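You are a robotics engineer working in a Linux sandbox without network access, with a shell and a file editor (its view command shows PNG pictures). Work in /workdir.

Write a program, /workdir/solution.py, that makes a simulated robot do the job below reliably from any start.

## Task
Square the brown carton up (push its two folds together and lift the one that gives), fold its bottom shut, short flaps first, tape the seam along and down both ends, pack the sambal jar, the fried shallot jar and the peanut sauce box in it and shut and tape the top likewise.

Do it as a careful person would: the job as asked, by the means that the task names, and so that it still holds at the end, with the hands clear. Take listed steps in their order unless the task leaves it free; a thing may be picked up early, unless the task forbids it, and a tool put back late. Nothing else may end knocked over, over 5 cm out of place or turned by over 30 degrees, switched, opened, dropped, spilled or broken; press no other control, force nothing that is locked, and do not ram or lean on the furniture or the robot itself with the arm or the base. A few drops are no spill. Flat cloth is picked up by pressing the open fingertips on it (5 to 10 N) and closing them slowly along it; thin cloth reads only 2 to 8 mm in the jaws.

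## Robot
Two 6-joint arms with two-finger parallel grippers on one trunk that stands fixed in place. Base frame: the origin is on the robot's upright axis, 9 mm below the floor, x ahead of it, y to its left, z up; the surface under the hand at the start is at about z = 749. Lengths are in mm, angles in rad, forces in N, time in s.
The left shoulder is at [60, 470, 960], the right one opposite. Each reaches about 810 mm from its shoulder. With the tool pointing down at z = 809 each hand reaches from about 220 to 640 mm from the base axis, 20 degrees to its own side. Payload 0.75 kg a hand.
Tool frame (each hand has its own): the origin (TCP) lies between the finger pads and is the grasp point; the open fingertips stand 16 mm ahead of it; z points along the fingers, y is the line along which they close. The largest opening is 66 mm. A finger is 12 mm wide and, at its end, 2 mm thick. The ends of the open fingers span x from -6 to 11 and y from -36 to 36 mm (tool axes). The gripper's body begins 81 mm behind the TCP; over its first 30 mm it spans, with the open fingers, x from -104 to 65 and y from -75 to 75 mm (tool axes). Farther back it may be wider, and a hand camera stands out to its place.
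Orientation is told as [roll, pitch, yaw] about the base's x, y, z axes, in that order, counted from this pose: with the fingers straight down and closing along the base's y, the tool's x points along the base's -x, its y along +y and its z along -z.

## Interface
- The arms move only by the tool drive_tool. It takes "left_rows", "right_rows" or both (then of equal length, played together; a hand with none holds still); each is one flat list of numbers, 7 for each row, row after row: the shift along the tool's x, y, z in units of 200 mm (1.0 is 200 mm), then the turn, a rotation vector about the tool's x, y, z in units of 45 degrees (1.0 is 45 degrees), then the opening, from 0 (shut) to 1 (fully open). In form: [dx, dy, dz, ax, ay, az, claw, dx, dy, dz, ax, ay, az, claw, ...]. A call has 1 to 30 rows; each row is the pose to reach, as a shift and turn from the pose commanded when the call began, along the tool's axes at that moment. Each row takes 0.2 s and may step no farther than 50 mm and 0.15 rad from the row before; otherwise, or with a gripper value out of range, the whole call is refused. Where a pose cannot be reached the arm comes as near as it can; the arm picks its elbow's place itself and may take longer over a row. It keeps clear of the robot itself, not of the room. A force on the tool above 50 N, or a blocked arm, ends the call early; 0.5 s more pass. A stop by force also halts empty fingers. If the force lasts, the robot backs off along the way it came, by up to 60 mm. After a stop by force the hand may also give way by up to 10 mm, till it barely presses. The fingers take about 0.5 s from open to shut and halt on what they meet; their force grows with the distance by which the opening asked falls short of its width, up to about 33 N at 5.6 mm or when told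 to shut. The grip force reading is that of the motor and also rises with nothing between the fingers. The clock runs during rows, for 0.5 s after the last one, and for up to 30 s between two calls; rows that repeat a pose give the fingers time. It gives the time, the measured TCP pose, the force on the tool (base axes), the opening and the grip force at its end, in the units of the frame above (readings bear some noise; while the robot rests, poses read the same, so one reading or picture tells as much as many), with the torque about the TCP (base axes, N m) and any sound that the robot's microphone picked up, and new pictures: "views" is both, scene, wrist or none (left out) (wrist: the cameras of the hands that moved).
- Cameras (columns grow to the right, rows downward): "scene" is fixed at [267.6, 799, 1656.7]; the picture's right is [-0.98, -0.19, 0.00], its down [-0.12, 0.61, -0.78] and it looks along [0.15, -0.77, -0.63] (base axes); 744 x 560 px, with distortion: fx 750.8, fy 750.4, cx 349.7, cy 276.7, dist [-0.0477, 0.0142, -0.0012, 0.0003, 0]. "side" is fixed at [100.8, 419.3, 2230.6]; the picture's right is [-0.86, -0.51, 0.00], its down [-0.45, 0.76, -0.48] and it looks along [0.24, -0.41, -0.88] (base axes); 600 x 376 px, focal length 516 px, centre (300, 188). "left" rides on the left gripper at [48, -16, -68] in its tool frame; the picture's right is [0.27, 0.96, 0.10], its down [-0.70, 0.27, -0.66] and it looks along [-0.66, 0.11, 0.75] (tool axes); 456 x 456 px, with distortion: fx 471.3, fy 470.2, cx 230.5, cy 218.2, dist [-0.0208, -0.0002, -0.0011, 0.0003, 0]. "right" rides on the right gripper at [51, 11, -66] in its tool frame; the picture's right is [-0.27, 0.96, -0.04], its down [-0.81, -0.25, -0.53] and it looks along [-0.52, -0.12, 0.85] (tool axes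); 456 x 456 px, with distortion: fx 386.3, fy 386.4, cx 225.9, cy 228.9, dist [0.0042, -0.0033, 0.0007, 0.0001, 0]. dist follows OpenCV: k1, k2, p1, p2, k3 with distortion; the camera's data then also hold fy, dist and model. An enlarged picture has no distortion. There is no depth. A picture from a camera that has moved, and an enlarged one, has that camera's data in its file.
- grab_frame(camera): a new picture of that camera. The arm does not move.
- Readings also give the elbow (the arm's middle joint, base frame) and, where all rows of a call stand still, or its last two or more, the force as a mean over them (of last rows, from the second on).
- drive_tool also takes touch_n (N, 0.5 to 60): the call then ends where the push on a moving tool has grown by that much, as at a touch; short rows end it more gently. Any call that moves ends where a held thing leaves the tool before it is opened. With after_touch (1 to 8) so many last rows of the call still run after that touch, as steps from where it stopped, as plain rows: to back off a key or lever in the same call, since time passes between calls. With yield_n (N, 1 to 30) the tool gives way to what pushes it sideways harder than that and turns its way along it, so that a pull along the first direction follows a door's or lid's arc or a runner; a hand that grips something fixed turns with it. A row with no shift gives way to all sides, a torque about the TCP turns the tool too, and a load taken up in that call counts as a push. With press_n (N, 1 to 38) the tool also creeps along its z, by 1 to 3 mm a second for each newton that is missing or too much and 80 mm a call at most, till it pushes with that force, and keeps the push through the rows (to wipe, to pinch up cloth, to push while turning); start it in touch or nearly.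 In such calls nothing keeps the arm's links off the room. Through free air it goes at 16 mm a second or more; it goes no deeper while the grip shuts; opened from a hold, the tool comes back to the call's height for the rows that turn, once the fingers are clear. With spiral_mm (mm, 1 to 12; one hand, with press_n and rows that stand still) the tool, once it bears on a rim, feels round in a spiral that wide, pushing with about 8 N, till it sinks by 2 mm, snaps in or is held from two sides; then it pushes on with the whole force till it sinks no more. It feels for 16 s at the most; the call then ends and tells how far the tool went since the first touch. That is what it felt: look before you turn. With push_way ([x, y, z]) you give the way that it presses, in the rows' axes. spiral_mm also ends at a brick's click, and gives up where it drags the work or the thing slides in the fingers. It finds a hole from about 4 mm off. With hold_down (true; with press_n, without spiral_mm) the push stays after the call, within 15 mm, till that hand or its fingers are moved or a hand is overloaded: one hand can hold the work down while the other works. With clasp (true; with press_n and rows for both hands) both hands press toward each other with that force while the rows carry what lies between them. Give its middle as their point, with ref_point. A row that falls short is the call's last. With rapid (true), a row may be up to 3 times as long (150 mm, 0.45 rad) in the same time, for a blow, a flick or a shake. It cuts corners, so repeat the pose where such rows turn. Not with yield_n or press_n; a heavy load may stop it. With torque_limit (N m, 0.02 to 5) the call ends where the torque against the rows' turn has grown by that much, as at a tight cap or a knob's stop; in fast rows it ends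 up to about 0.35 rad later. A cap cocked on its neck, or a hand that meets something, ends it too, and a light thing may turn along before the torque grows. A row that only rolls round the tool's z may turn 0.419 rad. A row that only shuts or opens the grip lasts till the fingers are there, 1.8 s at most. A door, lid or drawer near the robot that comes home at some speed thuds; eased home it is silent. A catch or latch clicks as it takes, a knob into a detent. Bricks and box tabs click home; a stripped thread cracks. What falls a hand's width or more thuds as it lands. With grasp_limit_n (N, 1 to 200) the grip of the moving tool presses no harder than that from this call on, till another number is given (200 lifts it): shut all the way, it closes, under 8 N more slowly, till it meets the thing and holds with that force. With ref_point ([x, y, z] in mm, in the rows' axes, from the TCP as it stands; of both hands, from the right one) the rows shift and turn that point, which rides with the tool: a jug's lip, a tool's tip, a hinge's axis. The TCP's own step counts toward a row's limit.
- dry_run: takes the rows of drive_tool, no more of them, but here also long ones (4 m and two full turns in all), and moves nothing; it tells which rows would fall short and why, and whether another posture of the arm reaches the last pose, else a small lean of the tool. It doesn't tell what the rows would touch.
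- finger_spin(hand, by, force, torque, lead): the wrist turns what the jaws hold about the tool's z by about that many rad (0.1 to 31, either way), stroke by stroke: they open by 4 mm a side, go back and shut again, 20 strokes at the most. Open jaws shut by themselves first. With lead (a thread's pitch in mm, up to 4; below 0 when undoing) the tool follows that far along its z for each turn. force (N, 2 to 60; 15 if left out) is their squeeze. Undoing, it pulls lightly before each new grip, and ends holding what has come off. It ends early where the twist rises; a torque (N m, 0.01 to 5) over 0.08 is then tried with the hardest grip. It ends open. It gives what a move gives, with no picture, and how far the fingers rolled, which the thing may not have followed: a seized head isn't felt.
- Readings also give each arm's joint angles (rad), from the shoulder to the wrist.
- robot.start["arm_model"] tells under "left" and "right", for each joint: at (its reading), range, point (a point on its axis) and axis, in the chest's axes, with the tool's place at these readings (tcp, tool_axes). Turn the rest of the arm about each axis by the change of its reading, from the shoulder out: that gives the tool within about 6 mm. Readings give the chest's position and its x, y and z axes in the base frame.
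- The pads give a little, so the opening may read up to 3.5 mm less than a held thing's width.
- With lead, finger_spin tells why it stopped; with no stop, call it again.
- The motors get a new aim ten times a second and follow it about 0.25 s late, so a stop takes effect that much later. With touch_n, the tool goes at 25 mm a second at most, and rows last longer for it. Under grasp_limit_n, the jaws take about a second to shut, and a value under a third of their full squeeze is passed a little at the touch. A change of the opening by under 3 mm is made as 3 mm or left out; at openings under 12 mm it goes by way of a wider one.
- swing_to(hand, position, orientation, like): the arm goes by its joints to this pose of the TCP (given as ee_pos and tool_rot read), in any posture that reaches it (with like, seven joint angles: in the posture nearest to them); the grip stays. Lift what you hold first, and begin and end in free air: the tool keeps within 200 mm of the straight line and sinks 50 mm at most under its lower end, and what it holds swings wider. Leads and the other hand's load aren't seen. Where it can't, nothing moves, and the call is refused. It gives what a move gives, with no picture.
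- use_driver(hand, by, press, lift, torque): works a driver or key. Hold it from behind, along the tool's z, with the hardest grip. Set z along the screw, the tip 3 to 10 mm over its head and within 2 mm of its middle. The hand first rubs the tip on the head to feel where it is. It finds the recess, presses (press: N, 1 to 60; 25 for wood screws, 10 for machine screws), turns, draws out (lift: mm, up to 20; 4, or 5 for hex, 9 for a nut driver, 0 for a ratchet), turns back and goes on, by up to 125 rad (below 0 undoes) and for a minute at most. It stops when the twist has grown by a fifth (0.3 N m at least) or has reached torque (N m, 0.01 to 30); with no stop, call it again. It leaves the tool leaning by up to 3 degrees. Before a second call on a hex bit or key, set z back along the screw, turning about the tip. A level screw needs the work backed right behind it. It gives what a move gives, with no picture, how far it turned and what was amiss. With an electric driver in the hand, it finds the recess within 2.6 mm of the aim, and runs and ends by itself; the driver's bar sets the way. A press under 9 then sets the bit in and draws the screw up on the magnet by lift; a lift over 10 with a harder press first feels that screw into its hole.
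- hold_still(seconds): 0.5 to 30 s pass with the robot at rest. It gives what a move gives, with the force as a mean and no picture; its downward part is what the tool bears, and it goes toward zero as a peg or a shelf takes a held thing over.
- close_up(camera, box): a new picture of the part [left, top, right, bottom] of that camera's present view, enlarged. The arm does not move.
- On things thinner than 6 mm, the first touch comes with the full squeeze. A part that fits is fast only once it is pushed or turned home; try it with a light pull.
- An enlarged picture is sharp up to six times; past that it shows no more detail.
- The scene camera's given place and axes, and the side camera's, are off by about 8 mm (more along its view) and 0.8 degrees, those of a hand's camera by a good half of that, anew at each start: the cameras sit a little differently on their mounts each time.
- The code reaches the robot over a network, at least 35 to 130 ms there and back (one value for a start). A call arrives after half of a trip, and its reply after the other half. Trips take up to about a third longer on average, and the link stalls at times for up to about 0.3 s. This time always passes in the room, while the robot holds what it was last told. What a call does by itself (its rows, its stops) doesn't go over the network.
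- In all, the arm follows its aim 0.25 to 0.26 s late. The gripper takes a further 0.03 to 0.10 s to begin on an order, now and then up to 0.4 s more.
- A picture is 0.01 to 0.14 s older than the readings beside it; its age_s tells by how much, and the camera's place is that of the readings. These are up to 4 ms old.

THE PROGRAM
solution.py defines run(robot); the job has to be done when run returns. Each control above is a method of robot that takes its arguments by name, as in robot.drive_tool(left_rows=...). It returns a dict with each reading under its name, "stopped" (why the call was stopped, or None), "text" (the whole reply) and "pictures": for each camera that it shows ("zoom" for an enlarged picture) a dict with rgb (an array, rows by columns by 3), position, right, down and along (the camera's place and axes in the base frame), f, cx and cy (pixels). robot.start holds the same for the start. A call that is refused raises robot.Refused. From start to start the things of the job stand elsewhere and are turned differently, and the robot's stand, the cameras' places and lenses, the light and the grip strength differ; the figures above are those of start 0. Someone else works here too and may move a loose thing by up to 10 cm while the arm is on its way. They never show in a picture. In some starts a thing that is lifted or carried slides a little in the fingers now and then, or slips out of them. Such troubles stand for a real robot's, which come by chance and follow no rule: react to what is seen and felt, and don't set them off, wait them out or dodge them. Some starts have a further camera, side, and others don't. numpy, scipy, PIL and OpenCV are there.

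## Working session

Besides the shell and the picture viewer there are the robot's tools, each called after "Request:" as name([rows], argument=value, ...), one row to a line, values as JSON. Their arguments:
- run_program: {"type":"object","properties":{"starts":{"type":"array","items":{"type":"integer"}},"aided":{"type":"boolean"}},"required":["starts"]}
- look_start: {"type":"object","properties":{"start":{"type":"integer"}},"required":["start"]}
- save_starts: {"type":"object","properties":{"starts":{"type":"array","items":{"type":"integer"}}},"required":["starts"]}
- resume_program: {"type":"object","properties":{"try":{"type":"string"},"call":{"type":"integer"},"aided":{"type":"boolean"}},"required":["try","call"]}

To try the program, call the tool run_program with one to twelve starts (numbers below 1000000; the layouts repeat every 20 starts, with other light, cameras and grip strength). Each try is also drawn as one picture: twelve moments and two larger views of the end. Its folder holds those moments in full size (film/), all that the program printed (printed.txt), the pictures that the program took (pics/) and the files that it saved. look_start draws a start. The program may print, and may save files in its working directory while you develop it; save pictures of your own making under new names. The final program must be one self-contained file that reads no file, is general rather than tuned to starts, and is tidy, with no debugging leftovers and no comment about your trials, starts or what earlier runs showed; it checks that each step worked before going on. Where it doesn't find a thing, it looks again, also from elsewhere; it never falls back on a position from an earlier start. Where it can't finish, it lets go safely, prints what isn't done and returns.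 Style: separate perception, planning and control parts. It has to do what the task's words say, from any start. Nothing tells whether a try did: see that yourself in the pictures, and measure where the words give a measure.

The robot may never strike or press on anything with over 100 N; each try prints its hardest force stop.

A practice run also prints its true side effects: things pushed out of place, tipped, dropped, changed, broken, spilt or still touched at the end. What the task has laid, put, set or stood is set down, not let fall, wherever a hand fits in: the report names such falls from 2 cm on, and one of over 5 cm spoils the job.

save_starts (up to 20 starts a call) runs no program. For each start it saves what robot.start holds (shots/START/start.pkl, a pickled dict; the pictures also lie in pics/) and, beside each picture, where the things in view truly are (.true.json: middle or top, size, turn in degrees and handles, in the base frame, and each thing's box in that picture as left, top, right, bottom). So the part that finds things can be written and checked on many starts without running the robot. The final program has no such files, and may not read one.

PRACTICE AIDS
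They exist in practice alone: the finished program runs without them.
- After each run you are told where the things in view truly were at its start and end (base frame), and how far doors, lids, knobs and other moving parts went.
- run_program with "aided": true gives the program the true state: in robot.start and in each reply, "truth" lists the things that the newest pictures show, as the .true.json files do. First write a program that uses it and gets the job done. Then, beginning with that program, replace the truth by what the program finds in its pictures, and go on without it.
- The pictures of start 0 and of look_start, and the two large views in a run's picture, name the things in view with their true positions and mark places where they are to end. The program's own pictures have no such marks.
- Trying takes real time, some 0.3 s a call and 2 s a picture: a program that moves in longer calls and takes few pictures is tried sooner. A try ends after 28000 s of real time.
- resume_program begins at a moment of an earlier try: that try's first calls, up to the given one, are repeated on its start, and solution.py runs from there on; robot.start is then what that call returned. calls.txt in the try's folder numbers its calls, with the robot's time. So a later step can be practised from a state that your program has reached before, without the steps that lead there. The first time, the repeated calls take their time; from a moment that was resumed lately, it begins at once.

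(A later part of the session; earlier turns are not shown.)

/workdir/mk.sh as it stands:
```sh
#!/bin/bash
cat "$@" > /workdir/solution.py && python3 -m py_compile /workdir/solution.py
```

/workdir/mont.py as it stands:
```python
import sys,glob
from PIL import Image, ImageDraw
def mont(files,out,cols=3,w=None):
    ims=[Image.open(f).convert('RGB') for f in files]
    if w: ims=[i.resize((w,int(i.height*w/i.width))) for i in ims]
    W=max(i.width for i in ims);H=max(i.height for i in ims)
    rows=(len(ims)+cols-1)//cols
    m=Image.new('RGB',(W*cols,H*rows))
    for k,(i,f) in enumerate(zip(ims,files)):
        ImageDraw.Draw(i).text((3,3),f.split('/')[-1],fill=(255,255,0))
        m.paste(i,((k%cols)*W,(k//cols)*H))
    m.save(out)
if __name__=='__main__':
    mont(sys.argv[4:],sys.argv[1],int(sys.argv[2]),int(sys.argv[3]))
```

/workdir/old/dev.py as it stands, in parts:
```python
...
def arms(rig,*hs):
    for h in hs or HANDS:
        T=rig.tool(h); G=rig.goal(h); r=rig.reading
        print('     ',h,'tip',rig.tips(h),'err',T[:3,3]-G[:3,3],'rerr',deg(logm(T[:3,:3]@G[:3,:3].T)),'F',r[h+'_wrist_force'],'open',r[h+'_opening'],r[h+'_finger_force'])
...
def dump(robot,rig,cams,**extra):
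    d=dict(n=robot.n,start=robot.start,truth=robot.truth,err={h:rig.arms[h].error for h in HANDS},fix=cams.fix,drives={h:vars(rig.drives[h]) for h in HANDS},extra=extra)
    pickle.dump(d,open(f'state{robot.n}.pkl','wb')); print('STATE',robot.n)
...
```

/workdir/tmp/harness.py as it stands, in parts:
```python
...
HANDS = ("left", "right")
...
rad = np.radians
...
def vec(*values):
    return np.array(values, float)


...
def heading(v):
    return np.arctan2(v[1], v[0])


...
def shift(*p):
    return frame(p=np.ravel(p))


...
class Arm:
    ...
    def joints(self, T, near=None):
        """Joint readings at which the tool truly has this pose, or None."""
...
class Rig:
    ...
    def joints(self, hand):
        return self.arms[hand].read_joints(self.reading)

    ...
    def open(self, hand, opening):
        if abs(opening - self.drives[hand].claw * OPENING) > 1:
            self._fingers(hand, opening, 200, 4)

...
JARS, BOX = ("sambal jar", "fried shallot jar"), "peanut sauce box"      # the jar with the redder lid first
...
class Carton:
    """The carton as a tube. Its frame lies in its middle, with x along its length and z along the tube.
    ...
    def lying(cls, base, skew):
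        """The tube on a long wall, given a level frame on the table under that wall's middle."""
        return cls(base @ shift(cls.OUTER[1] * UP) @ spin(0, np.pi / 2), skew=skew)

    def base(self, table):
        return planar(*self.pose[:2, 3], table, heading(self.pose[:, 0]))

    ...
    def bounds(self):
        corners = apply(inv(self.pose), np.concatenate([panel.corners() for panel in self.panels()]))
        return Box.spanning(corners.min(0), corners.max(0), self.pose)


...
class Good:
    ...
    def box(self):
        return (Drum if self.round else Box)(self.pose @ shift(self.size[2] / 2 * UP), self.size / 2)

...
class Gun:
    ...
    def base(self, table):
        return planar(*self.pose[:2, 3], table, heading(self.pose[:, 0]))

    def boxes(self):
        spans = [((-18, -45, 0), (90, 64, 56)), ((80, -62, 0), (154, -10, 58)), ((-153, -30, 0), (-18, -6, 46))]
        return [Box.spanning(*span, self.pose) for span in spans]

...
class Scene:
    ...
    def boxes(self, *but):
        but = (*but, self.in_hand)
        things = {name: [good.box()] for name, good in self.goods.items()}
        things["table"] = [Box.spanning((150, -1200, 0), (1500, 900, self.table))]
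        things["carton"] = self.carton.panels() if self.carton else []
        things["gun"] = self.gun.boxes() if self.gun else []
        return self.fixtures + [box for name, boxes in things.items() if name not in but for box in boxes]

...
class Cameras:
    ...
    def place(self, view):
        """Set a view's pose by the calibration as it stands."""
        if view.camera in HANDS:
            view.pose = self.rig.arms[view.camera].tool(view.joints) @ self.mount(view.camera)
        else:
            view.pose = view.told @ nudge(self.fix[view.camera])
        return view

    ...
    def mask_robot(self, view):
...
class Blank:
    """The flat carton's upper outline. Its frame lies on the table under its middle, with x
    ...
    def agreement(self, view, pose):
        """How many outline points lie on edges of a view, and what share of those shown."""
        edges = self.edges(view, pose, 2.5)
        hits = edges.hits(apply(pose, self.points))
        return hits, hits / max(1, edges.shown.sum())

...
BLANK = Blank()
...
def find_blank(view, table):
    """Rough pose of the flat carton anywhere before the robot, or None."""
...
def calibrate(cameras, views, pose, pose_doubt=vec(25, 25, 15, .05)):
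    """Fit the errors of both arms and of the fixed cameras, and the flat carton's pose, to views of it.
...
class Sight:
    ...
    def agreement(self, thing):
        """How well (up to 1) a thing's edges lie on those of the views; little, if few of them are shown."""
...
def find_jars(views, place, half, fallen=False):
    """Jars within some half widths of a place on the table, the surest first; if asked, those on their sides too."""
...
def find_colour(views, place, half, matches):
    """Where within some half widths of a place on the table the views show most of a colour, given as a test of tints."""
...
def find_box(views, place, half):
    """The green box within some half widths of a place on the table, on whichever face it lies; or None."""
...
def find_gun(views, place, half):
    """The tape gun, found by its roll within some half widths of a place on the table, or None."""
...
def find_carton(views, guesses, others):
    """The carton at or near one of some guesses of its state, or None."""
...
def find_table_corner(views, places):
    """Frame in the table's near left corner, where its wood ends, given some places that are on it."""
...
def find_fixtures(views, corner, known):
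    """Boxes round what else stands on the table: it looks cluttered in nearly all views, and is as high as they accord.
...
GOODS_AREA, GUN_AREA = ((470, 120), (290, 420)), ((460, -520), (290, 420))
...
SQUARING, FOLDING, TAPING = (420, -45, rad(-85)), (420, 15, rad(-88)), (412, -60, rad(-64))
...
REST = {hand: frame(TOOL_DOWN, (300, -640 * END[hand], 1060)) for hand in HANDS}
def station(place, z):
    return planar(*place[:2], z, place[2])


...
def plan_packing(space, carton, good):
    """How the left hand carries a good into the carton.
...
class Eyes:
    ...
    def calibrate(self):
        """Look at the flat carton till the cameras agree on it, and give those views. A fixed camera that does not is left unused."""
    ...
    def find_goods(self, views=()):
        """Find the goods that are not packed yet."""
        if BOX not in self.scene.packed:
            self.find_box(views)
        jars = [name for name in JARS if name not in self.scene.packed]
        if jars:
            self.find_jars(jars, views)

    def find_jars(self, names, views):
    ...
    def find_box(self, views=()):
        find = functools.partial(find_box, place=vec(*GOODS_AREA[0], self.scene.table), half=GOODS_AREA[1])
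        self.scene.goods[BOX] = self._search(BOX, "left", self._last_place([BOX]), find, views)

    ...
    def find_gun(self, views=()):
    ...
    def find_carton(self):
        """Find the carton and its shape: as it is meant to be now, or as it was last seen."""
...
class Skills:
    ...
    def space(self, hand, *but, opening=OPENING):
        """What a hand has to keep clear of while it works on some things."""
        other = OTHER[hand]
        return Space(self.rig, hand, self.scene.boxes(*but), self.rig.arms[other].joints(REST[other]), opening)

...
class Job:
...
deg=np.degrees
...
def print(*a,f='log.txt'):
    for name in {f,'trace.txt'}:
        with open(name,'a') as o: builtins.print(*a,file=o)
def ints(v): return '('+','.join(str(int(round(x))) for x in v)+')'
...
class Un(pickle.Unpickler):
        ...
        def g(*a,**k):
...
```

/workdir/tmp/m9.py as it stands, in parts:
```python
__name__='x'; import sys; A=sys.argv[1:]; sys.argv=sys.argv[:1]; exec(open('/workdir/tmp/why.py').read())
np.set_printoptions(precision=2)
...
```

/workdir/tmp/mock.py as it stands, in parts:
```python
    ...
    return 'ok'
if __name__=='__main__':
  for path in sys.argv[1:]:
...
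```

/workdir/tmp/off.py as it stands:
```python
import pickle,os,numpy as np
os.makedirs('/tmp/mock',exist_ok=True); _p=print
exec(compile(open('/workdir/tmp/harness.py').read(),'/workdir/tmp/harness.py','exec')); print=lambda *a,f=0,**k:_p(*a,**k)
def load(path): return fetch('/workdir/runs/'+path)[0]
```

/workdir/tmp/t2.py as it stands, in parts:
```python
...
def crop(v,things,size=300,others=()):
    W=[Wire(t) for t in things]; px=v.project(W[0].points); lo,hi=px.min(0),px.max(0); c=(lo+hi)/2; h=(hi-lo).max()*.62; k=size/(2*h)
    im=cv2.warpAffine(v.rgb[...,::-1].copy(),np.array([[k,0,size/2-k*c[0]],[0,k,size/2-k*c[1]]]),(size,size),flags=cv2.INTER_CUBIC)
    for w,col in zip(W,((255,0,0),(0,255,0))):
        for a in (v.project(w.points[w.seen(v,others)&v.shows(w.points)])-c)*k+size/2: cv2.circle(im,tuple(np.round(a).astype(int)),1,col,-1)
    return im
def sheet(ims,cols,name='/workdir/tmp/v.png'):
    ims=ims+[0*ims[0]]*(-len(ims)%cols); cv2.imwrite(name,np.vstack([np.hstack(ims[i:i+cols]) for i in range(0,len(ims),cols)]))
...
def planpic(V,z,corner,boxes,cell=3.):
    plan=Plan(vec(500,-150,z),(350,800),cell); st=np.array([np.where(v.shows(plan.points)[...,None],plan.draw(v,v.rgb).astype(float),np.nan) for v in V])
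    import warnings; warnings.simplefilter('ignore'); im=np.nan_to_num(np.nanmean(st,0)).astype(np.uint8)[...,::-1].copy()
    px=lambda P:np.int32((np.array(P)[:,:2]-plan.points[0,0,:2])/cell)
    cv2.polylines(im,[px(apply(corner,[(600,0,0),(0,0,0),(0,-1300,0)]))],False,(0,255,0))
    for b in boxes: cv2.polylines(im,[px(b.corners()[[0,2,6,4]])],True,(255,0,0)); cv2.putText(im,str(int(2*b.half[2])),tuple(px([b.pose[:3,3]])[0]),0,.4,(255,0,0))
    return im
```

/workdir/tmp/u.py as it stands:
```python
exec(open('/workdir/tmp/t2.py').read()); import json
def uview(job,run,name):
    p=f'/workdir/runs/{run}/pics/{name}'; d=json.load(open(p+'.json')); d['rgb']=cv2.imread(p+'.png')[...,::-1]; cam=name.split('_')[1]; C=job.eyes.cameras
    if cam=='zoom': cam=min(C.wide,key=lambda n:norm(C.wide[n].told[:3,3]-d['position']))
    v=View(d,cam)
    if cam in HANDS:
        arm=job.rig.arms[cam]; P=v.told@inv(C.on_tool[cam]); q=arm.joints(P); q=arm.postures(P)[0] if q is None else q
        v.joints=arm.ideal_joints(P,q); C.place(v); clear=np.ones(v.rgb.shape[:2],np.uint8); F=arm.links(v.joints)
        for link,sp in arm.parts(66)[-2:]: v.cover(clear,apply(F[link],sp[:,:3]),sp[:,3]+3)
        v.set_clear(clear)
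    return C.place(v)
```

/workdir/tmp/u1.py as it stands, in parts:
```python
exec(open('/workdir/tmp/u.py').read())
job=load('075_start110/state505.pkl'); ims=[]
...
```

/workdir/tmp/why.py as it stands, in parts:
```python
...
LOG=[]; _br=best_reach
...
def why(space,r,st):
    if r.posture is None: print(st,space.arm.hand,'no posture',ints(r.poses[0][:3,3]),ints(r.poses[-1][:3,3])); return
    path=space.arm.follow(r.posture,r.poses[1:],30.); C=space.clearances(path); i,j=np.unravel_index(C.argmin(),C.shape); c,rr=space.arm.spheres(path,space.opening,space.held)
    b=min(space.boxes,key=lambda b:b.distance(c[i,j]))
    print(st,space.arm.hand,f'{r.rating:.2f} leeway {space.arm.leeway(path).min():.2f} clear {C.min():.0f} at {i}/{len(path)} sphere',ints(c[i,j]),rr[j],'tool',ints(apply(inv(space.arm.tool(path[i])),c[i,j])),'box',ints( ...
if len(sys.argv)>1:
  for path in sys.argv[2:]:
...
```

```bash
cd /workdir && cat > h.sh <<'E'
#!/bin/bash
# offline build (does not touch solution.py)
cd /workdir; echo "RESUME=None; STOP=None" > tmp/cfg0.py
cat src/a_geometry.py src/b_kinematics.py src/c_control.py src/f_model.py src/d_vision.py src/e_calib.py src/e2*.py src/g_route.py src/h_plan.py src/h2*.py src/i_skills.py src/j_job.py src/dev.py tmp/cfg0.py exp/real.py > tmp/harness.py
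E
chmod +x h.sh; ./h.sh; grep -ln "workdir/solution.py" tmp/*.py; sed -i 's#/workdir/solution.py#/workdir/tmp/harness.py#g' tmp/off.py tmp/mock.py
cat > tmp/rp.py <<'E'
# replay the survey of an unaided run from its pictures
exec(open('/workdir/tmp/u.py').read()); import sys
class R0:
    class Refused(Exception): pass
    def __init__(s,n): s.start=pickle.load(open(f'/workdir/shots/{n}/start.pkl','rb'))
def names(run,a,b): return sorted((os.path.basename(p)[:-4] for p in glob.glob(f'/workdir/runs/{run}/pics/*.png') if a<=int(os.path.basename(p).split('_')[0])<=b),key=lambda n:int(n.split('_')[0]))
def replay(run,cal,sur):
    job=Job(R0(run.split('start')[1])); C=job.eyes.cameras; sc=job.scene
    for h in HANDS: q=job.rig.arms[h].joints(REST[h]); job.rig.drives[h].goal=q
    N=names(run,*cal); V=[uview(job,run,n) for n in N]
    pose=next(p for p in (find_blank(v,sc.table) for v in V[:2]) if p is not None)
    pose,good=calibrate(C,V[2:],pose)
    print([(n,v.camera,v in good,np.round(BLANK.agreement(C.place(v),pose),2).tolist()) for n,v in zip(N[2:],V[2:])])
    job.wide0=dict(C.wide),dict(C.fix)
    sc.table,sc.carton=pose[2,3],Carton.lying(pose@shift(-Blank.OFFSET*X),Blank.SKEW)
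    if sur:
        count={v.camera for v in good}
        W=[w for w in (uview(job,run,n) for n in names(run,*sur)) if w.camera in count]
        job.eyes.find_goods(W); job.eyes.find_gun(W)
        things=[sc.carton.base(sc.table),sc.gun.pose,*(g.pose for g in sc.goods.values())]
        sc.corner=find_table_corner(W,np.array(things)[:,:3,3])
        known=[sc.carton.bounds(),*sc.gun.boxes(),*(g.box() for g in sc.goods.values())]
        sc.fixtures=find_fixtures([v for v in W+good if v.camera in HANDS],sc.corner,known); job.W=W+good
    return job
E
cat > tmp/r1.py <<'E'
exec(open('/workdir/tmp/rp.py').read())
run='083_start122'; job=replay(run,(6,53),(54,74)); sc=job.scene
print(sc.table,[(g.name,ints(g.pose[:3,3]),ints(g.size)) for g in sc.goods.values()])
for b in sc.fixtures: print(ints(b.pose[:3,3]),ints(b.half))
cv2.imwrite('/workdir/tmp/v2.png',planpic([v for v in job.W if v.camera in HANDS],sc.table,sc.corner,sc.fixtures))
K=Carton(station(FOLDING,sc.table+50),rad(np.array([[0,0,0,-58],[90,90,90,90.]])))
ims=[]
for trio in (('463_left','465_right'),('472_left','474_right'),('798_left','800_right')):
    V=[uview(job,run,n) for n in trio]; c=find_carton(V,[K,K],[]); print(ints(c.pose[:3,3]),deg(heading(c.pose[:,0])),deg(c.skew),ints(deg(c.flaps[0]))); ims+=[crop(v,[c]) for v in V]
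sheet(ims,6)
V=[uview(job,run,n) for n in ('804_left',)]; b=find_box(V,vec(*GOODS_AREA[0],sc.table),GOODS_AREA[1]); print(b and (ints(b.pose[:3,3]),b.size))
sc.carton=c; sc.goods[BOX]=b; del job.W
pickle.dump(job,open('/workdir/tmp/job122.pkl','wb'))
E
time python3 tmp/r1.py
```

```text
tmp/off.py
[('008_zoom', 'scene', True, [221.0, 0.98]), ('009_zoom', 'side', True, [222.0, 0.99]), ('012_left', 'left', True, [203.0, 0.99]), ('013_zoom', 'scene', True, [221.0, 0.98]), ('014_zoom', 'side', True, [222.0, 0.99]), ('016_left', 'left', True, [214.0, 0.99]), ('019_left', 'left', True, [182.0, 0.91]), ('021_left', 'left', True, [200.0, 0.97]), ('024_left', 'left', True, [207.0, 0.95]), ('027_left', 'left', True, [177.0, 0.96]), ('029_left', 'left', True, [199.0, 0.97]), ('033_right', 'right', True, [201.0, 0.98]), ('036_right', 'right', True, [149.0, 0.97]), ('039_right', 'right', False, [104.0, 0.49]), ('041_right', 'right', True, [169.0, 1.0]), ('044_right', 'right', True, [168.0, 0.93]), ('046_right', 'right', True, [190.0, 0.99]), ('049_right', 'right', True, [197.0, 0.88]), ('052_zoom', 'scene', True, [221.0, 0.98]), ('053_zoom', 'side', True, [222.0, 0.99])]Traceback (most recent call last):
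  File "/workdir/tmp/r1.py", line 2, in <module>
    run='083_start122'; job=replay(run,(6,53),(54,74)); sc=job.scene
                            ~~~~~~^^^^^^^^^^^^^^^^^^^^
  File "<string>", line 19, in replay
  File "/workdir/tmp/harness.py", line 2290, in find_goods
    self.find_box(views)
    ~~~~~~~~~~~~~^^^^^^^
  File "/workdir/tmp/harness.py", line 2312, in find_box
    self.scene.goods[BOX] = self._search(BOX, "left", self._last_place([BOX]), find, views)
                            ~~~~~~~~~~~~^^^^^^^^^^^^^^^^^^^^^^^^^^^^^^^^^^^^^^^^^^^^^^^^^^^
  File "/workdir/tmp/harness.py", line 2221, in _search
    looks += self._look(hand, place, lean(along(outward + rad(turn)), rad(tilt)), distance)
             ~~~~~~~~~~^^^^^^^^^^^^^^^^^^^^^^^^^^^^^^^^^^^^^^^^^^^^^^^^^^^^^^^^^^^^^^^^^^^^
  File "/workdir/tmp/harness.py", line 2209, in _look
    return [] if posture is None else self._view_from(hand, posture)
                                      ~~~~~~~~~~~~~~~^^^^^^^^^^^^^^^
  File "/workdir/tmp/harness.py", line 2201, in _view_from
    travel(self.rig, hand, posture, self.scene.boxes())
    ~~~~~~^^^^^^^^^^^^^^^^^^^^^^^^^^^^^^^^^^^^^^^^^^^^^
  File "/workdir/tmp/harness.py", line 1732, in travel
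    rig.traverse(hand, Space(rig, hand, boxes).route(rig.drives[hand].goal, posture), speed)
    ~~~~~~~~~~~~^^^^^^^^^^^^^^^^^^^^^^^^^^^^^^^^^^^^^^^^^^^^^^^^^^^^^^^^^^^^^^^^^^^^^^^^^^^^
  File "/workdir/tmp/harness.py", line 507, in traverse
    self.play({hand: path[first:]}, speed)
    ~~~~~~~~~^^^^^^^^^^^^^^^^^^^^^^^^^^^^^
  File "/workdir/tmp/harness.py", line 533, in play
    self._send(rows, **options)
    ~~~~~~~~~~^^^^^^^^^^^^^^^^^
  File "/workdir/tmp/harness.py", line 463, in _send
    self.reading = self.robot.drive_tool(**arguments, **options)
                   ^^^^^^^^^^^^^^^^^^^^^
AttributeError: 'R0' object has no attribute 'drive_tool'

real	0m20.237s
user	0m21.352s
sys	0m0.352s
```

```bash
cd /workdir && python3 - <<'E'
s=open('tmp/rp.py').read()
s=s.replace("        job.eyes.find_goods(W); job.eyes.find_gun(W)","""        job.rig.joints=lambda h:job.rig.drives[h].goal
        for w in W:
            if w.camera not in HANDS: C.mask_robot(w)
        del job.rig.joints
        job.eyes.find_goods(W); job.eyes.find_gun(W)""").replace("[v for v in W+good if v.camera in HANDS],sc.corner","W+[v for v in good if v.camera in HANDS],sc.corner").replace("    print([(n,v.camera","    if not sur: print([(n,v.camera")
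open('tmp/rp.py','w').write(s)
E
time python3 tmp/r1.py 2>&1 | tail -40
```

```text
Traceback (most recent call last):
  File "/workdir/tmp/r1.py", line 2, in <module>
    run='083_start122'; job=replay(run,(6,53),(54,74)); sc=job.scene
                            ~~~~~~^^^^^^^^^^^^^^^^^^^^
  File "<string>", line 23, in replay
  File "/workdir/tmp/harness.py", line 2290, in find_goods
    self.find_box(views)
    ~~~~~~~~~~~~~^^^^^^^
  File "/workdir/tmp/harness.py", line 2312, in find_box
    self.scene.goods[BOX] = self._search(BOX, "left", self._last_place([BOX]), find, views)
                            ~~~~~~~~~~~~^^^^^^^^^^^^^^^^^^^^^^^^^^^^^^^^^^^^^^^^^^^^^^^^^^^
  File "/workdir/tmp/harness.py", line 2221, in _search
    looks += self._look(hand, place, lean(along(outward + rad(turn)), rad(tilt)), distance)
             ~~~~~~~~~~^^^^^^^^^^^^^^^^^^^^^^^^^^^^^^^^^^^^^^^^^^^^^^^^^^^^^^^^^^^^^^^^^^^^
  File "/workdir/tmp/harness.py", line 2209, in _look
    return [] if posture is None else self._view_from(hand, posture)
                                      ~~~~~~~~~~~~~~~^^^^^^^^^^^^^^^
  File "/workdir/tmp/harness.py", line 2201, in _view_from
    travel(self.rig, hand, posture, self.scene.boxes())
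    ~~~~~~^^^^^^^^^^^^^^^^^^^^^^^^^^^^^^^^^^^^^^^^^^^^^
  File "/workdir/tmp/harness.py", line 1732, in travel
    rig.traverse(hand, Space(rig, hand, boxes).route(rig.drives[hand].goal, posture), speed)
    ~~~~~~~~~~~~^^^^^^^^^^^^^^^^^^^^^^^^^^^^^^^^^^^^^^^^^^^^^^^^^^^^^^^^^^^^^^^^^^^^^^^^^^^^
  File "/workdir/tmp/harness.py", line 507, in traverse
    self.play({hand: path[first:]}, speed)
    ~~~~~~~~~^^^^^^^^^^^^^^^^^^^^^^^^^^^^^
  File "/workdir/tmp/harness.py", line 533, in play
    self._send(rows, **options)
    ~~~~~~~~~~^^^^^^^^^^^^^^^^^
  File "/workdir/tmp/harness.py", line 463, in _send
    self.reading = self.robot.drive_tool(**arguments, **options)
                   ^^^^^^^^^^^^^^^^^^^^^
AttributeError: 'R0' object has no attribute 'drive_tool'
real	0m19.847s
user	0m21.616s
sys	0m0.205s
```

```bash
cd /workdir && P=runs/083_start122/pics; python3 mont.py tmp/v.png 5 340 $P/054_scene.png $P/055_side.png $P/057_left.png $P/060_left.png $P/063_left.png $P/065_left.png $P/069_right.png $P/072_right.png $P/074_right.png $P/079_left.png
```

```text
(no output)
```

View /workdir/tmp/v.png

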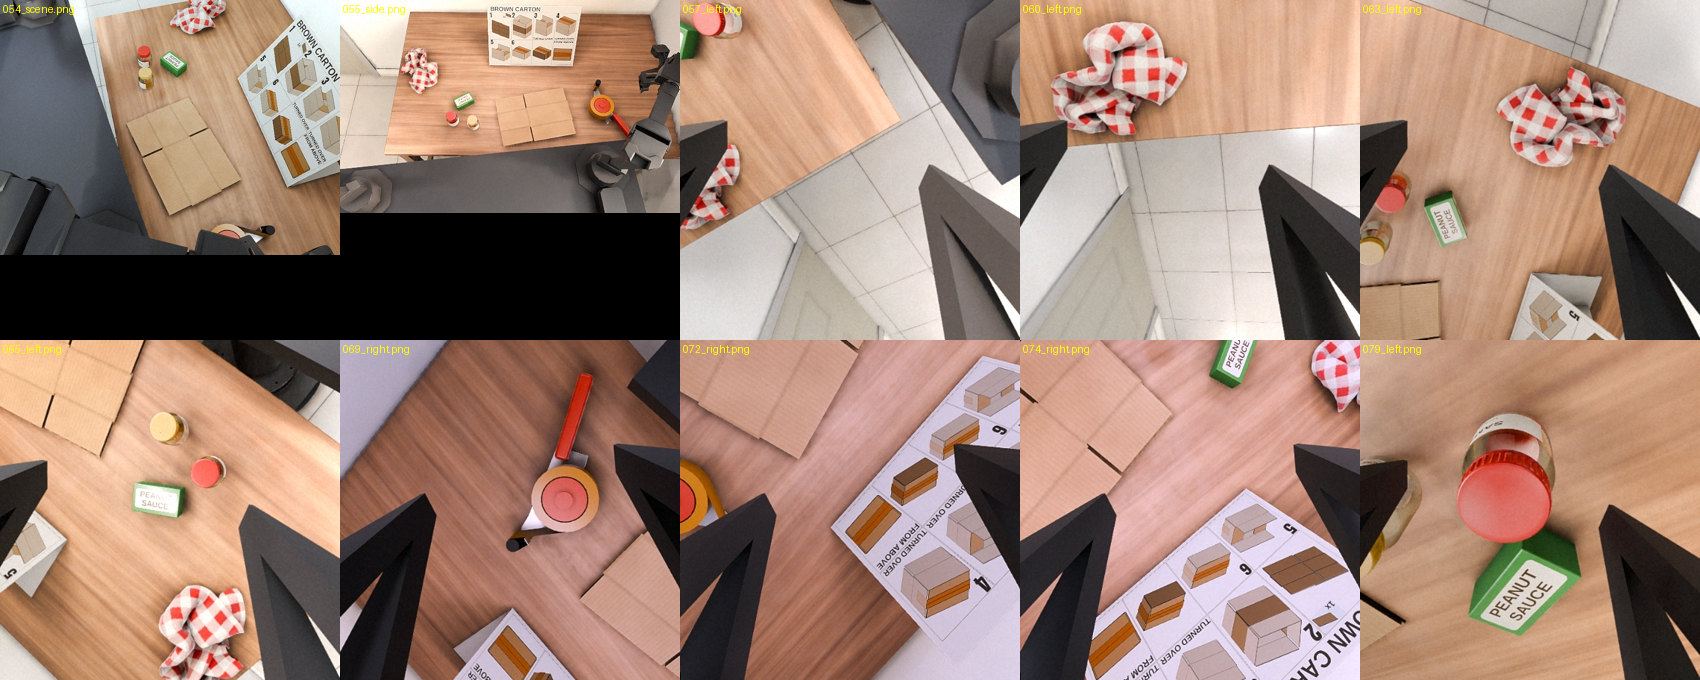

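```bash
cd /workdir && cat > tmp/r2.py <<'E'
exec(open('/workdir/tmp/rp.py').read())
run='083_start122'; job=replay(run,(6,53),None); sc=job.scene; print(sc.table)
W=[uview(job,run,n) for n in names(run,54,74)]
T=json.load(open('/workdir/shots/122/pics/000_scene.true.json')); print(T if len(str(T))<1500 else str(T)[:1500])
p=find_colour(W,vec(*GOODS_AREA[0],sc.table),GOODS_AREA[1],lambda red, yellow: (red < -.25) & (yellow > 0)); print(p)
for w in W: b=find_box([w],vec(*GOODS_AREA[0],sc.table),GOODS_AREA[1]); print(w.camera,b and (ints(b.pose[:3,3]),ints(b.size)))
E
python3 tmp/r2.py | cut -c1-1600 | tail -14
```

```text
[('008_zoom', 'scene', True, [221.0, 0.98]), ('009_zoom', 'side', True, [222.0, 0.99]), ('012_left', 'left', True, [203.0, 0.99]), ('013_zoom', 'scene', True, [221.0, 0.98]), ('014_zoom', 'side', True, [222.0, 0.99]), ('016_left', 'left', True, [214.0, 0.99]), ('019_left', 'left', True, [182.0, 0.91]), ('021_left', 'left', True, [200.0, 0.97]), ('024_left', 'left', True, [207.0, 0.95]), ('027_left', 'left', True, [177.0, 0.96]), ('029_left', 'left', True, [199.0, 0.97]), ('033_right', 'right', True, [201.0, 0.98]), ('036_right', 'right', True, [149.0, 0.97]), ('039_right', 'right', False, [104.0, 0.49]), ('041_right', 'right', True, [169.0, 1.0]), ('044_right', 'right', True, [168.0, 0.93]), ('046_right', 'right', True, [190.0, 0.99]), ('049_right', 'right', True, [197.0, 0.88]), ('052_zoom', 'scene', True, [221.0, 0.98]), ('053_zoom', 'side', True, [222.0, 0.99])]
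736.1983488538394
{'time_s': 0.0, 'things': [{'name': 'brown carton', 'centre': [350.0, -175.0, 737.0], 'size': [200.0, 96.0, 4.0], 'yaw': -85.0, 'tilt': 0, 'foot_top_z': [736.0, 739.0]}, {'name': 'sambal jar', 'centre': [372.0, 133.0, 772.0], 'size': [52.0, 52.0, 74.0], 'yaw': -78.0, 'tilt': 0, 'foot_top_z': [736.0, 809.0], 'box': [301, 101, 333, 149]}, {'name': 'brown carton inside', 'top': [308.0, -178.0, 809.0], 'size': [188.0, 128.0], 'yaw': -85.0}, {'name': 'fried shallot jar', 'centre': [344.0, 40.0, 772.0], 'size': [52.0, 52.0, 74.0], 'yaw': -111.0, 'tilt': 0, 'foot_top_z': [736.0, 809.0], 'box': [302, 147, 334, 190]}, {'name': 'peanut sauce box', 'centre': [462.0, 79.0, 755.0], 'size': [86.0, 51.0, 38.0], 'yaw': 114.0, 'tilt': 0, 'foot_top_z': [736.0, 774.0]}, {'name': 'brown carton back wall', 'centre': [361.0, -314.0, 746.0], 'moves': 'turns', 'axis': [-1.0, -0.08, 0.0], 'pivot': [369.0, -414.0, 744.0], 'now': 178.0, 'shut_open': [90.0, 0.0], 'box': [355, 299, 485, 452]}, {'name': 'brown carton back top flap', 'centre': [445.0, -308.0, 746.0], 'handles': [[472.0, -306.0, 746.0]], 'moves': 'turns', 'axis': [-0.08, 1.0, 0.0], 'pivot': [409.0, -311.0, 746.0], 'now': 0.0, 'shut_open': [90.0, 0.0], 'box': [417, 282, 528, 417]}, {'name': 'brown carton right wall', 'centre': [364.0, -345.0, 740.0], 'moves': 'turns', 'axis': [-1.0, -0.08, 0.0], 'pivot': [358.0, -275.0, 739.0], 'now': 2.0, 'shut_open': [90.0, 0.0], 'box': [423, 422, 482, 452]}, {'name': 'brown carton right top flap', 'centre
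[440.   90.  736.2]
scene ('(465,80,736)', '(85,50,37)')
side ('(465,81,736)', '(85,50,38)')
left ('(457,69,736)', '(83,49,38)')
left None
left ('(450,84,736)', '(84,50,38)')
left ('(467,70,736)', '(85,50,38)')
right None
right None
right ('(452,61,736)', '(84,49,38)')
```

```bash
cd /workdir; sed -n 1,150p src/b_kinematics.py; cat runs/083_start122/pics/000_left.json; echo; cat shots/122/pics/000_left.json
```

```text
# ======================================================================================
# Kinematics
# ======================================================================================

TOOL_DOWN = np.diag([-1., 1., -1.])
FINGERTIP = 16.
OPENING = 66.


def tips_at(point, R):
    """Tool pose that puts the point between the fingertips at a place."""
    return frame(R, point - FINGERTIP * R[:, 2])


class Arm:
    """One arm's geometry: as its motors tell it, and as it truly is once calibrated."""

    UPPER = vec(60, 0, 300)
    FORE, HAND = 300., 200.
    # Expected size of each error: joint zeros, base shift and turn, camera mount shift and
    # turn, link lengths, link skews.
    ERROR_SCALE = np.r_[.04, .012, .012, .08, .04, .06, 3, 3, 3, .008, .008, .004,
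                        4, 4, 4, .008, .008, .001, 1, 1, .003, .003, .005, .003]
    # Lag of each joint behind its command in degrees: friction, its growth for each N m of
    # load, and the sag for each N m.
    FRICTION = rad([.28, .19, .44, .17, .14, .27])
    LOAD_FRICTION = rad([0, .072, 0, 0, 0, 0])
    SAG = rad([0, .155, .16, .61, .5, 3.])
    STIFFNESS = vec(56, 300, 260, 80, 60, 18)      # N m for each rad

    def __init__(self, hand, start):
        model = start["arm_model"][hand]
        self.hand = hand
        self.shoulder = vec(*start["chest position"]) + model["point"][1]
        self.sign = vec(-1, 1, 1, -1, 1, -1) if hand == "left" else np.ones(6)
        self.low, self.high = np.delete(model["range"], 2, 0).T
        self.camera_place = apply(inv(self.read_pose(start)), start["pictures"][hand]["position"])
        self.set_error(np.zeros(len(self.ERROR_SCALE)))
        self.ideal = self.fixed

    def set_error(self, e):
        self.error = e
        self.mount = nudge(e[12:18])
        self.fixed = [shift(self.shoulder) @ nudge(e[6:12]),
                      spin(0, e[20]),
                      shift(self.UPPER + e[18] * UP) @ spin(0, e[21]) @ spin(1, -np.pi / 2),
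                      spin(2, e[22]) @ shift(self.FORE + e[19], 0, 0),
                      spin(2, e[23]),
                      shift(self.HAND, 0, 0) @ spin(1, np.pi / 2)]

    def read_pose(self, reading):
        R = Rotation.from_euler("xyz", reading[self.hand + "_tool_rot"]).as_matrix()
        return frame(R @ TOOL_DOWN, reading[self.hand + "_ee_pos"])

    def read_joints(self, reading):
        return self.ideal_joints(self.read_pose(reading), np.delete(reading[self.hand + "_joint angles"], 2) * self.sign)

    def ideal_joints(self, read_pose, rough):
        """Joint readings refined by the pose reading, which bears less noise."""
        fine = self._joints(shift(-self.shoulder) @ read_pose, rough)
        return fine if fine is not None and np.abs(fine - rough).max() < .012 else rough

    def links(self, q, ideal=False):
        """Frames of the six links, the tool's last, for one set of joint readings or many."""
        q = np.asarray(q) + (0 if ideal else self.error[:6])
        T, frames = np.eye(4), []
        for i, (fixed, axis) in enumerate(zip(self.ideal if ideal else self.fixed, (2, 1, 1, 0, 1, 2))):
            T = T @ fixed @ spin(axis, q[..., i])
            frames.append(T)
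        return frames

    def tool(self, q, ideal=False):
        return self.links(q, ideal)[-1]

    def _joints(self, T, near):
        wrist = T[:3, 3] - self.HAND * T[:3, 2]
        out, upper = np.hypot(*wrist[:2]), norm(self.UPPER)
        cos = (wrist @ wrist - upper ** 2 - self.FORE ** 2) / (2 * upper * self.FORE)
        if abs(cos) > 1:
            return None
        bend, crank = np.arccos(cos), np.arctan2(self.UPPER[0], self.UPPER[2])
        slope = np.arctan2(out, wrist[2]) - np.arctan2(self.FORE * np.sin(bend), upper + self.FORE * cos)
        M = (spin(2, heading(wrist)) @ spin(1, slope + bend - np.pi / 2))[:3, :3].T @ T[:3, :3]
        q = vec(heading(wrist), slope - crank, bend + crank, np.arctan2(M[1, 2], -M[2, 2]),
                np.arccos(np.clip(M[0, 2], -1, 1)), np.arctan2(M[0, 1], -M[0, 0]))
        if near is None:
            return q
        return near + min(wrap(q - near), wrap(self.flipped(q) - near), key=lambda d: np.abs(d).sum())

    def joints(self, T, near=None):
        """Joint readings at which the tool truly has this pose, or None."""
        zero, wish, base = self.error[:6], T, inv(self.fixed[0])
        for _ in range(2):
            q = self._joints(base @ wish, None if near is None else near + zero)
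            if q is None:
                return None
            near = q - zero
            wish = T @ inv(self.tool(near)) @ wish
        return near if self.leeway(near) > 0 else None

    def postures(self, T):
        """The joint readings for a pose with the wrist bent either way, as far as they can be reached."""
        q = self._joints(inv(self.fixed[0]) @ T, None)
        if q is None:
            return []
        found = (self.joints(T, wrap(near - self.error[:6])) for near in (q, self.flipped(q)))
        return [q for q in found if q is not None]

    @staticmethod
    def flipped(q):
        return q * [1, 1, 1, 1, -1, 1] + [0, 0, 0, np.pi, 0, np.pi]

    def leeway(self, q):
        """How far (rad) a posture is from the joints' ends, a stretched arm and a straight wrist."""
        ends = np.minimum(q - self.low, self.high - q).min(-1) - .02
        return np.minimum(ends, np.minimum(q[..., 2] - .36, np.abs(q[..., 4]) - .1))

    def unfolded(self, q):
        """Whether the hand stays well away from its own arm's base and upper arm."""
        frames = self.links(q)
        hand = frames[5][..., :3, 3] - 60 * frames[5][..., :3, 2]
        column = [self.shoulder - 90 * UP, self.shoulder, (self.shoulder + frames[2][..., :3, 3]) / 2]
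        return np.min([norm(hand - point) for point in column], 0) > 175

    def follow(self, q, poses, step=8.):
        """Joint path from a posture along straight lines through these poses, or None."""
        path, here = [q], self.tool(q)
        for there in poses:
            distance, angle = gap(here, there)
            count = int(max(distance, angle * 150) / step) + 1
            for i in range(1, count + 1):
                q = self.joints(blend(here, there, i / count), path[-1])
                if q is None or np.abs(q - path[-1]).max() > .2 + step / 40:
                    return None
                path.append(q)
            here = there

    def levers(self, q, point):
        """How far (m) a point of the tool goes along the base's axes for each rad of each joint."""
        frames = self.links(q)
        place = apply(frames[5], point)
        return np.array([np.cross(T[:3, axis], place - T[:3, 3]) for T, axis in zip(frames, (2, 1, 1, 0, 1, 2))]) / 1000

    def weight_torque(self, q, load=(0., (0, 0, 0))):
        """Torque (N m) that the arm's weight and a load (kg, place on the tool) put on each joint."""
        frames = self.links(q)
        parts = [(1, .8, .65 * self.UPPER), (2, .8, (self.FORE / 2, 0, 0)), (5, .85, (0, 0, -110)), (5, *load)]
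        torque = np.zeros(6)
{"position": [299.9, 57.9, 1047.5], "right": [-0.226, 0.9741, 0.0131], "down": [0.8279, 0.1851, 0.5294], "along": [0.5133, 0.1304, -0.8483], "f": 385.4, "cx": 227.1, "cy": 227.6, "fy": 385.3, "dist": [-0.0473, -0.0034, 0.0001, 0.0002, 0], "model": "radial", "age_s": 0.035}
{"position": [299.9, 57.9, 1047.5], "right": [-0.226, 0.9741, 0.0131], "down": [0.8279, 0.1851, 0.5294], "along": [0.5133, 0.1304, -0.8483], "f": 385.4, "cx": 227.1, "cy": 227.6, "fy": 385.3, "dist": [-0.0473, -0.0034, 0.0001, 0.0002, 0], "model": "radial", "age_s": 0.035}
```

```bash
cd /workdir && sed -i 's/v.joints=arm.ideal_joints(P,q);/v.joints=arm._joints(shift(-arm.shoulder)@P,None);/; s/ q=arm.joints(P); q=arm.postures(P)\[0\] if q is None else q$/ pass/' tmp/u.py && time python3 tmp/r1.py 2>&1 | tail -30
```

```text
736.1983488538394 [('peanut sauce box', '(465,81,736)', '(86,50,37)'), ('sambal jar', '(374,135,736)', '(51,51,75)'), ('fried shallot jar', '(346,42,736)', '(51,51,75)')]
(770,-279,870) (100,229,165)
(670,222,759) (108,26,22)
(700,222,774) (108,26,38)
(672,272,759) (136,26,22)
(702,272,774) (136,26,38)
(672,322,755) (136,26,19)
(702,322,768) (136,26,32)
(690,368,751) (113,20,15)
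(720,368,762) (113,20,26)
(421,16,786) -88.91868819921167 0.005974113066010287 (0,0,0,-61)
(421,16,786) -88.9082733726662 -0.04831936661218709 (0,0,0,-61)
(407,7,786) -90.02368832412358 -0.12261112894941666 (0,0,0,-61)
('(448,301,736)', array([85.1, 50. , 42. ]))
real	0m32.271s
user	0m33.658s
sys	0m0.821s
```

```bash
cd /workdir && cat > tmp/r3.py <<'E'
import sys; sys.argv=sys.argv[:1]
exec(open('/workdir/tmp/why.py').read()); __name__='__main__'
exec(open('/workdir/tmp/rp.py').read().split('\n',2)[2]); import json; exec(open('/workdir/tmp/u.py').read().split('\n',1)[1])
run='083_start122'; job=replay(run,(6,53),(54,74)); sc=job.scene
K=Carton(station(FOLDING,sc.table+50),rad(np.array([[0,0,0,-58],[90,90,90,90.]])))
sc.carton=find_carton([uview(job,run,n) for n in ('463_left','465_right')],[K,K],[])
V=[uview(job,run,n) for n in ('143_left','144_zoom','145_zoom')]
for VV in (V,V[:1]):
    b=find_box(VV,vec(*GOODS_AREA[0],sc.table),GOODS_AREA[1]); print(b and (ints(b.pose[:3,3]),b.size,deg(heading(b.pose[:,0]))))
for h in (35,36,37,38,40,42):
    b=replace(b,size=vec(86,50,h)); sc.goods[BOX]=b; LOG.clear()
    p=plan_packing(job.skills.space('left',BOX,opening=56),sc.carton,b); print(h,p.pick.rating,p.put.rating); why(*LOG[-1])
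E
python3 tmp/r3.py 2>&1 | tail -22 | cut -c1-250; sed -n 150,183p src/b_kinematics.py
```

```text
Traceback (most recent call last):
  File "/workdir/tmp/r3.py", line 4, in <module>
    run='083_start122'; job=replay(run,(6,53),(54,74)); sc=job.scene
                            ~~~~~~^^^^^^^^^^^^^^^^^^^^
  File "<string>", line 6, in replay
  File "/workdir/tmp/harness.py", line 2860, in __init__
    self.rig = Rig(robot)
               ~~~^^^^^^^
  File "/workdir/tmp/harness.py", line 407, in __init__
    self.drives = {h: Drive(self.joints(h), self.arms[h].read_pose(self.reading), self.opening(h) / OPENING)
                            ~~~~~~~~~~~^^^
  File "<string>", line 3, in <lambda>
AttributeError: 'Rig' object has no attribute 'drives'
        torque = np.zeros(6)
        for link, mass, place in parts:
            place = apply(frames[link], place)
            for i, axis in enumerate((2, 1, 1, 0, 1, 2)[:link + 1]):
                lever, pivot = place - frames[i][:3, 3], frames[i][:3, axis]
                torque[i] += 9.81e-3 * mass * (lever[0] * pivot[1] - lever[1] * pivot[0])
        return torque

    def parts(self, opening):
        """The arm's convex parts, each as its link and its spheres."""
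        parts = [(1, beads((0, 0, 0, 55), (0, 0, 300, 40), 7)),
                 (2, beads((-30, 0, 0, 55), (50, 0, 0, 52), 3)),
                 (2, beads((80, 0, 0, 32), (300, 0, 0, 30), 9)),
                 (4, beads((25, 0, 5, 28), (60, 0, 12, 31), 3)),
                 (5, beads((-12, 0, -140, 30), (-12, 0, -115, 30), 2)),
                 (5, np.r_[beads((-50, 0, -125, 14), (-62, 0, -125, 14), 2),
                           *[beads((-78, y, -122, 19), (-98, y, -113, 18), 2) for y in (-11, 11)]]),
                 (5, np.r_[*[beads((x, -64, -86, 14), (x, 64, -86, 14), 11) for x in (-8, 8)]]),
                 (5, beads((22, 0, -88, 10), (*(self.camera_place + [3, 0, -11]), 15), 3))]
        for side in (-1, 1):
            y = side * opening / 2
            parts.append((5, np.r_[*[np.r_[beads((4 * e, y + 1.5 * side, 14, 2), (13 * e, y + 14 * side, -36, 9), 9),
                                           beads((18 * e, y + 16 * side, -50, 10), (10 * e, y + 16 * side, -66, 10), 2)]
                                     for e in (-1, 1)]]))
        return parts

    def spheres(self, q, opening, held=None):
        """Centres (for each posture) and radii of spheres that cover the arm and what it holds."""
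        frames = self.links(np.atleast_2d(q))
        parts = self.parts(opening) + ([] if held is None else [(5, held)])
        centres = [s[:, :3] @ frames[link][:, :3, :3].transpose(0, 2, 1) + frames[link][:, None, :3, 3]
                   for link, s in parts]
        return np.concatenate(centres, 1), np.concatenate([s[:, 3] for _, s in parts])
```

```bash
cd /workdir && python3 - <<'E'
w=open('tmp/why.py').read()
open('tmp/whyf.py','w').write(w[w.index('LOG=[]'):w.index('if len(sys.argv)')])
s=open('tmp/r3.py').read().split('\n',3)[3]
open('tmp/r3.py','w').write("exec(open('/workdir/tmp/rp.py').read()); exec(open('/workdir/tmp/whyf.py').read())\n"+s)
E
python3 tmp/r3.py 2>&1 | tail -22 | cut -c1-250
```

```text
('(450,301,736)', array([86. , 50.6, 36.5]), np.float64(174.18250040897658))
('(448,301,736)', array([85.1, 50.1, 42. ]), np.float64(174.1073339100647))
35 1 0.6045105967634199
['<module>', 'plan_packing'] left 0.60 leeway 0.18 clear 9 at 8/9 sphere (311,3,888) 18.0 tool (-98,11,-113) box (318,14,852) (2,97,36) 9
36 1 0.6098384742801778
['<module>', 'plan_packing'] left 0.61 leeway 0.18 clear 10 at 8/9 sphere (311,3,889) 18.0 tool (-98,11,-113) box (318,14,852) (2,97,36) 10
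37 1 0.6151361074087404
['<module>', 'plan_packing'] left 0.62 leeway 0.18 clear 11 at 8/9 sphere (311,3,890) 18.0 tool (-98,11,-113) box (318,14,852) (2,97,36) 11
38 1 0.6204034249242327
['<module>', 'plan_packing'] left 0.62 leeway 0.19 clear 11 at 8/9 sphere (311,3,891) 18.0 tool (-98,11,-113) box (318,14,852) (2,97,36) 11
40 1 0.6308468174881836
['<module>', 'plan_packing'] left 0.63 leeway 0.19 clear 13 at 8/9 sphere (311,3,893) 18.0 tool (-98,11,-113) box (318,14,852) (2,97,36) 13
42 1 0.6411680390439771
['<module>', 'plan_packing'] left 0.64 leeway 0.19 clear 15 at 8/9 sphere (311,3,895) 18.0 tool (-98,11,-113) box (318,14,852) (2,97,36) 15
```

```bash
cd /workdir && cat >> tmp/rp.py <<'E'
def mviews(job,run,N):
    """views, with the arms masked where the last hand views had them"""
    V=[uview(job,run,n) for n in N]; job.rig.joints=lambda h:job.rig.drives[h].goal
    for v in V:
        if v.camera in HANDS: job.rig.drives[v.camera].goal=v.joints
        job.eyes.cameras.mask_robot(v)
    del job.rig.joints
    return V
def cs(c): return c and (ints(c.pose[:3,3]),round(deg(heading(c.pose[:,0])),1),round(deg(c.skew),1),ints(deg(c.flaps[0])),ints(deg(c.flaps[1])))
E
cat > tmp/r4.py <<'E'
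exec(open('/workdir/tmp/rp.py').read()); exec(open('/workdir/tmp/whyf.py').read())
run='083_start122'; job=replay(run,(6,53),(54,74)); sc=job.scene
K=Carton(station(FOLDING,sc.table+50),rad(np.array([[0,0,0,0],[90,90,90,90.]])))
c=find_carton(mviews(job,run,names(run,430,435)),[K,K],[]); print(cs(c)); K=copy.deepcopy(c); K.flaps[0,3]=rad(-58)
for a,b in ((463,466),(472,475),(505,509)):
    c=find_carton(mviews(job,run,names(run,a,b)),[K,c],[]); print(cs(c))
sc.carton=c
G=vec(*GOODS_AREA[0],sc.table),GOODS_AREA[1]
b=find_box(mviews(job,run,names(run,477,478)),*G); print(ints(b.pose[:3,3]),b.size)
for j in find_jars(mviews(job,run,names(run,480,482)),*G): print(ints(j.pose[:3,3]),j.size)
for j in find_jars(mviews(job,run,names(run,148,150)),*G): print(ints(j.pose[:3,3]),j.size)
print(job.rig.arms['left'].camera_place,deg(job.rig.arms['left'].error[:6]))
run='083_start131'; job=replay(run,(6,54),(55,76)); sc=job.scene
K=Carton(station(FOLDING,sc.table+50),rad(np.array([[0,0,0,0],[90,90,90,90.]])))
V=mviews(job,run,names(run,463,468)); c=find_carton(V,[K,K],[]); print(cs(c)); sheet([crop(v,[c],400) for v in V],4)
E
python3 tmp/r4.py 2>&1 | tail -22 | cut -c1-250
```

```text
('(423,15,786)', np.float64(-88.8), np.float64(-0.1), '(0,1,0,-2)', '(90,90,90,90)')
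('(421,16,786)', np.float64(-88.9), np.float64(-0.1), '(0,55,0,-60)', '(90,90,90,90)')
('(421,16,786)', np.float64(-88.9), np.float64(-0.1), '(0,0,0,-61)', '(90,90,90,90)')
('(407,7,786)', np.float64(-90.0), np.float64(-0.1), '(0,54,0,-60)', '(90,90,90,90)')
(450,300,736) [85.9 50.5 36.4]
(320,358,736) [51.4 51.4 74. ]
(282,275,736) [51.3 51.3 73.9]
(320,358,736) [51.2 51.2 74.1]
(281,275,736) [51.  51.  74.2]
[ 47.3  -7.8 -66.8] [ 0.1 -0.3 -0.5  0.2  0.5 -2.2]
('(420,16,797)', np.float64(-88.3), np.float64(-0.2), '(0,1,0,-78)', '(90,90,90,90)')
```

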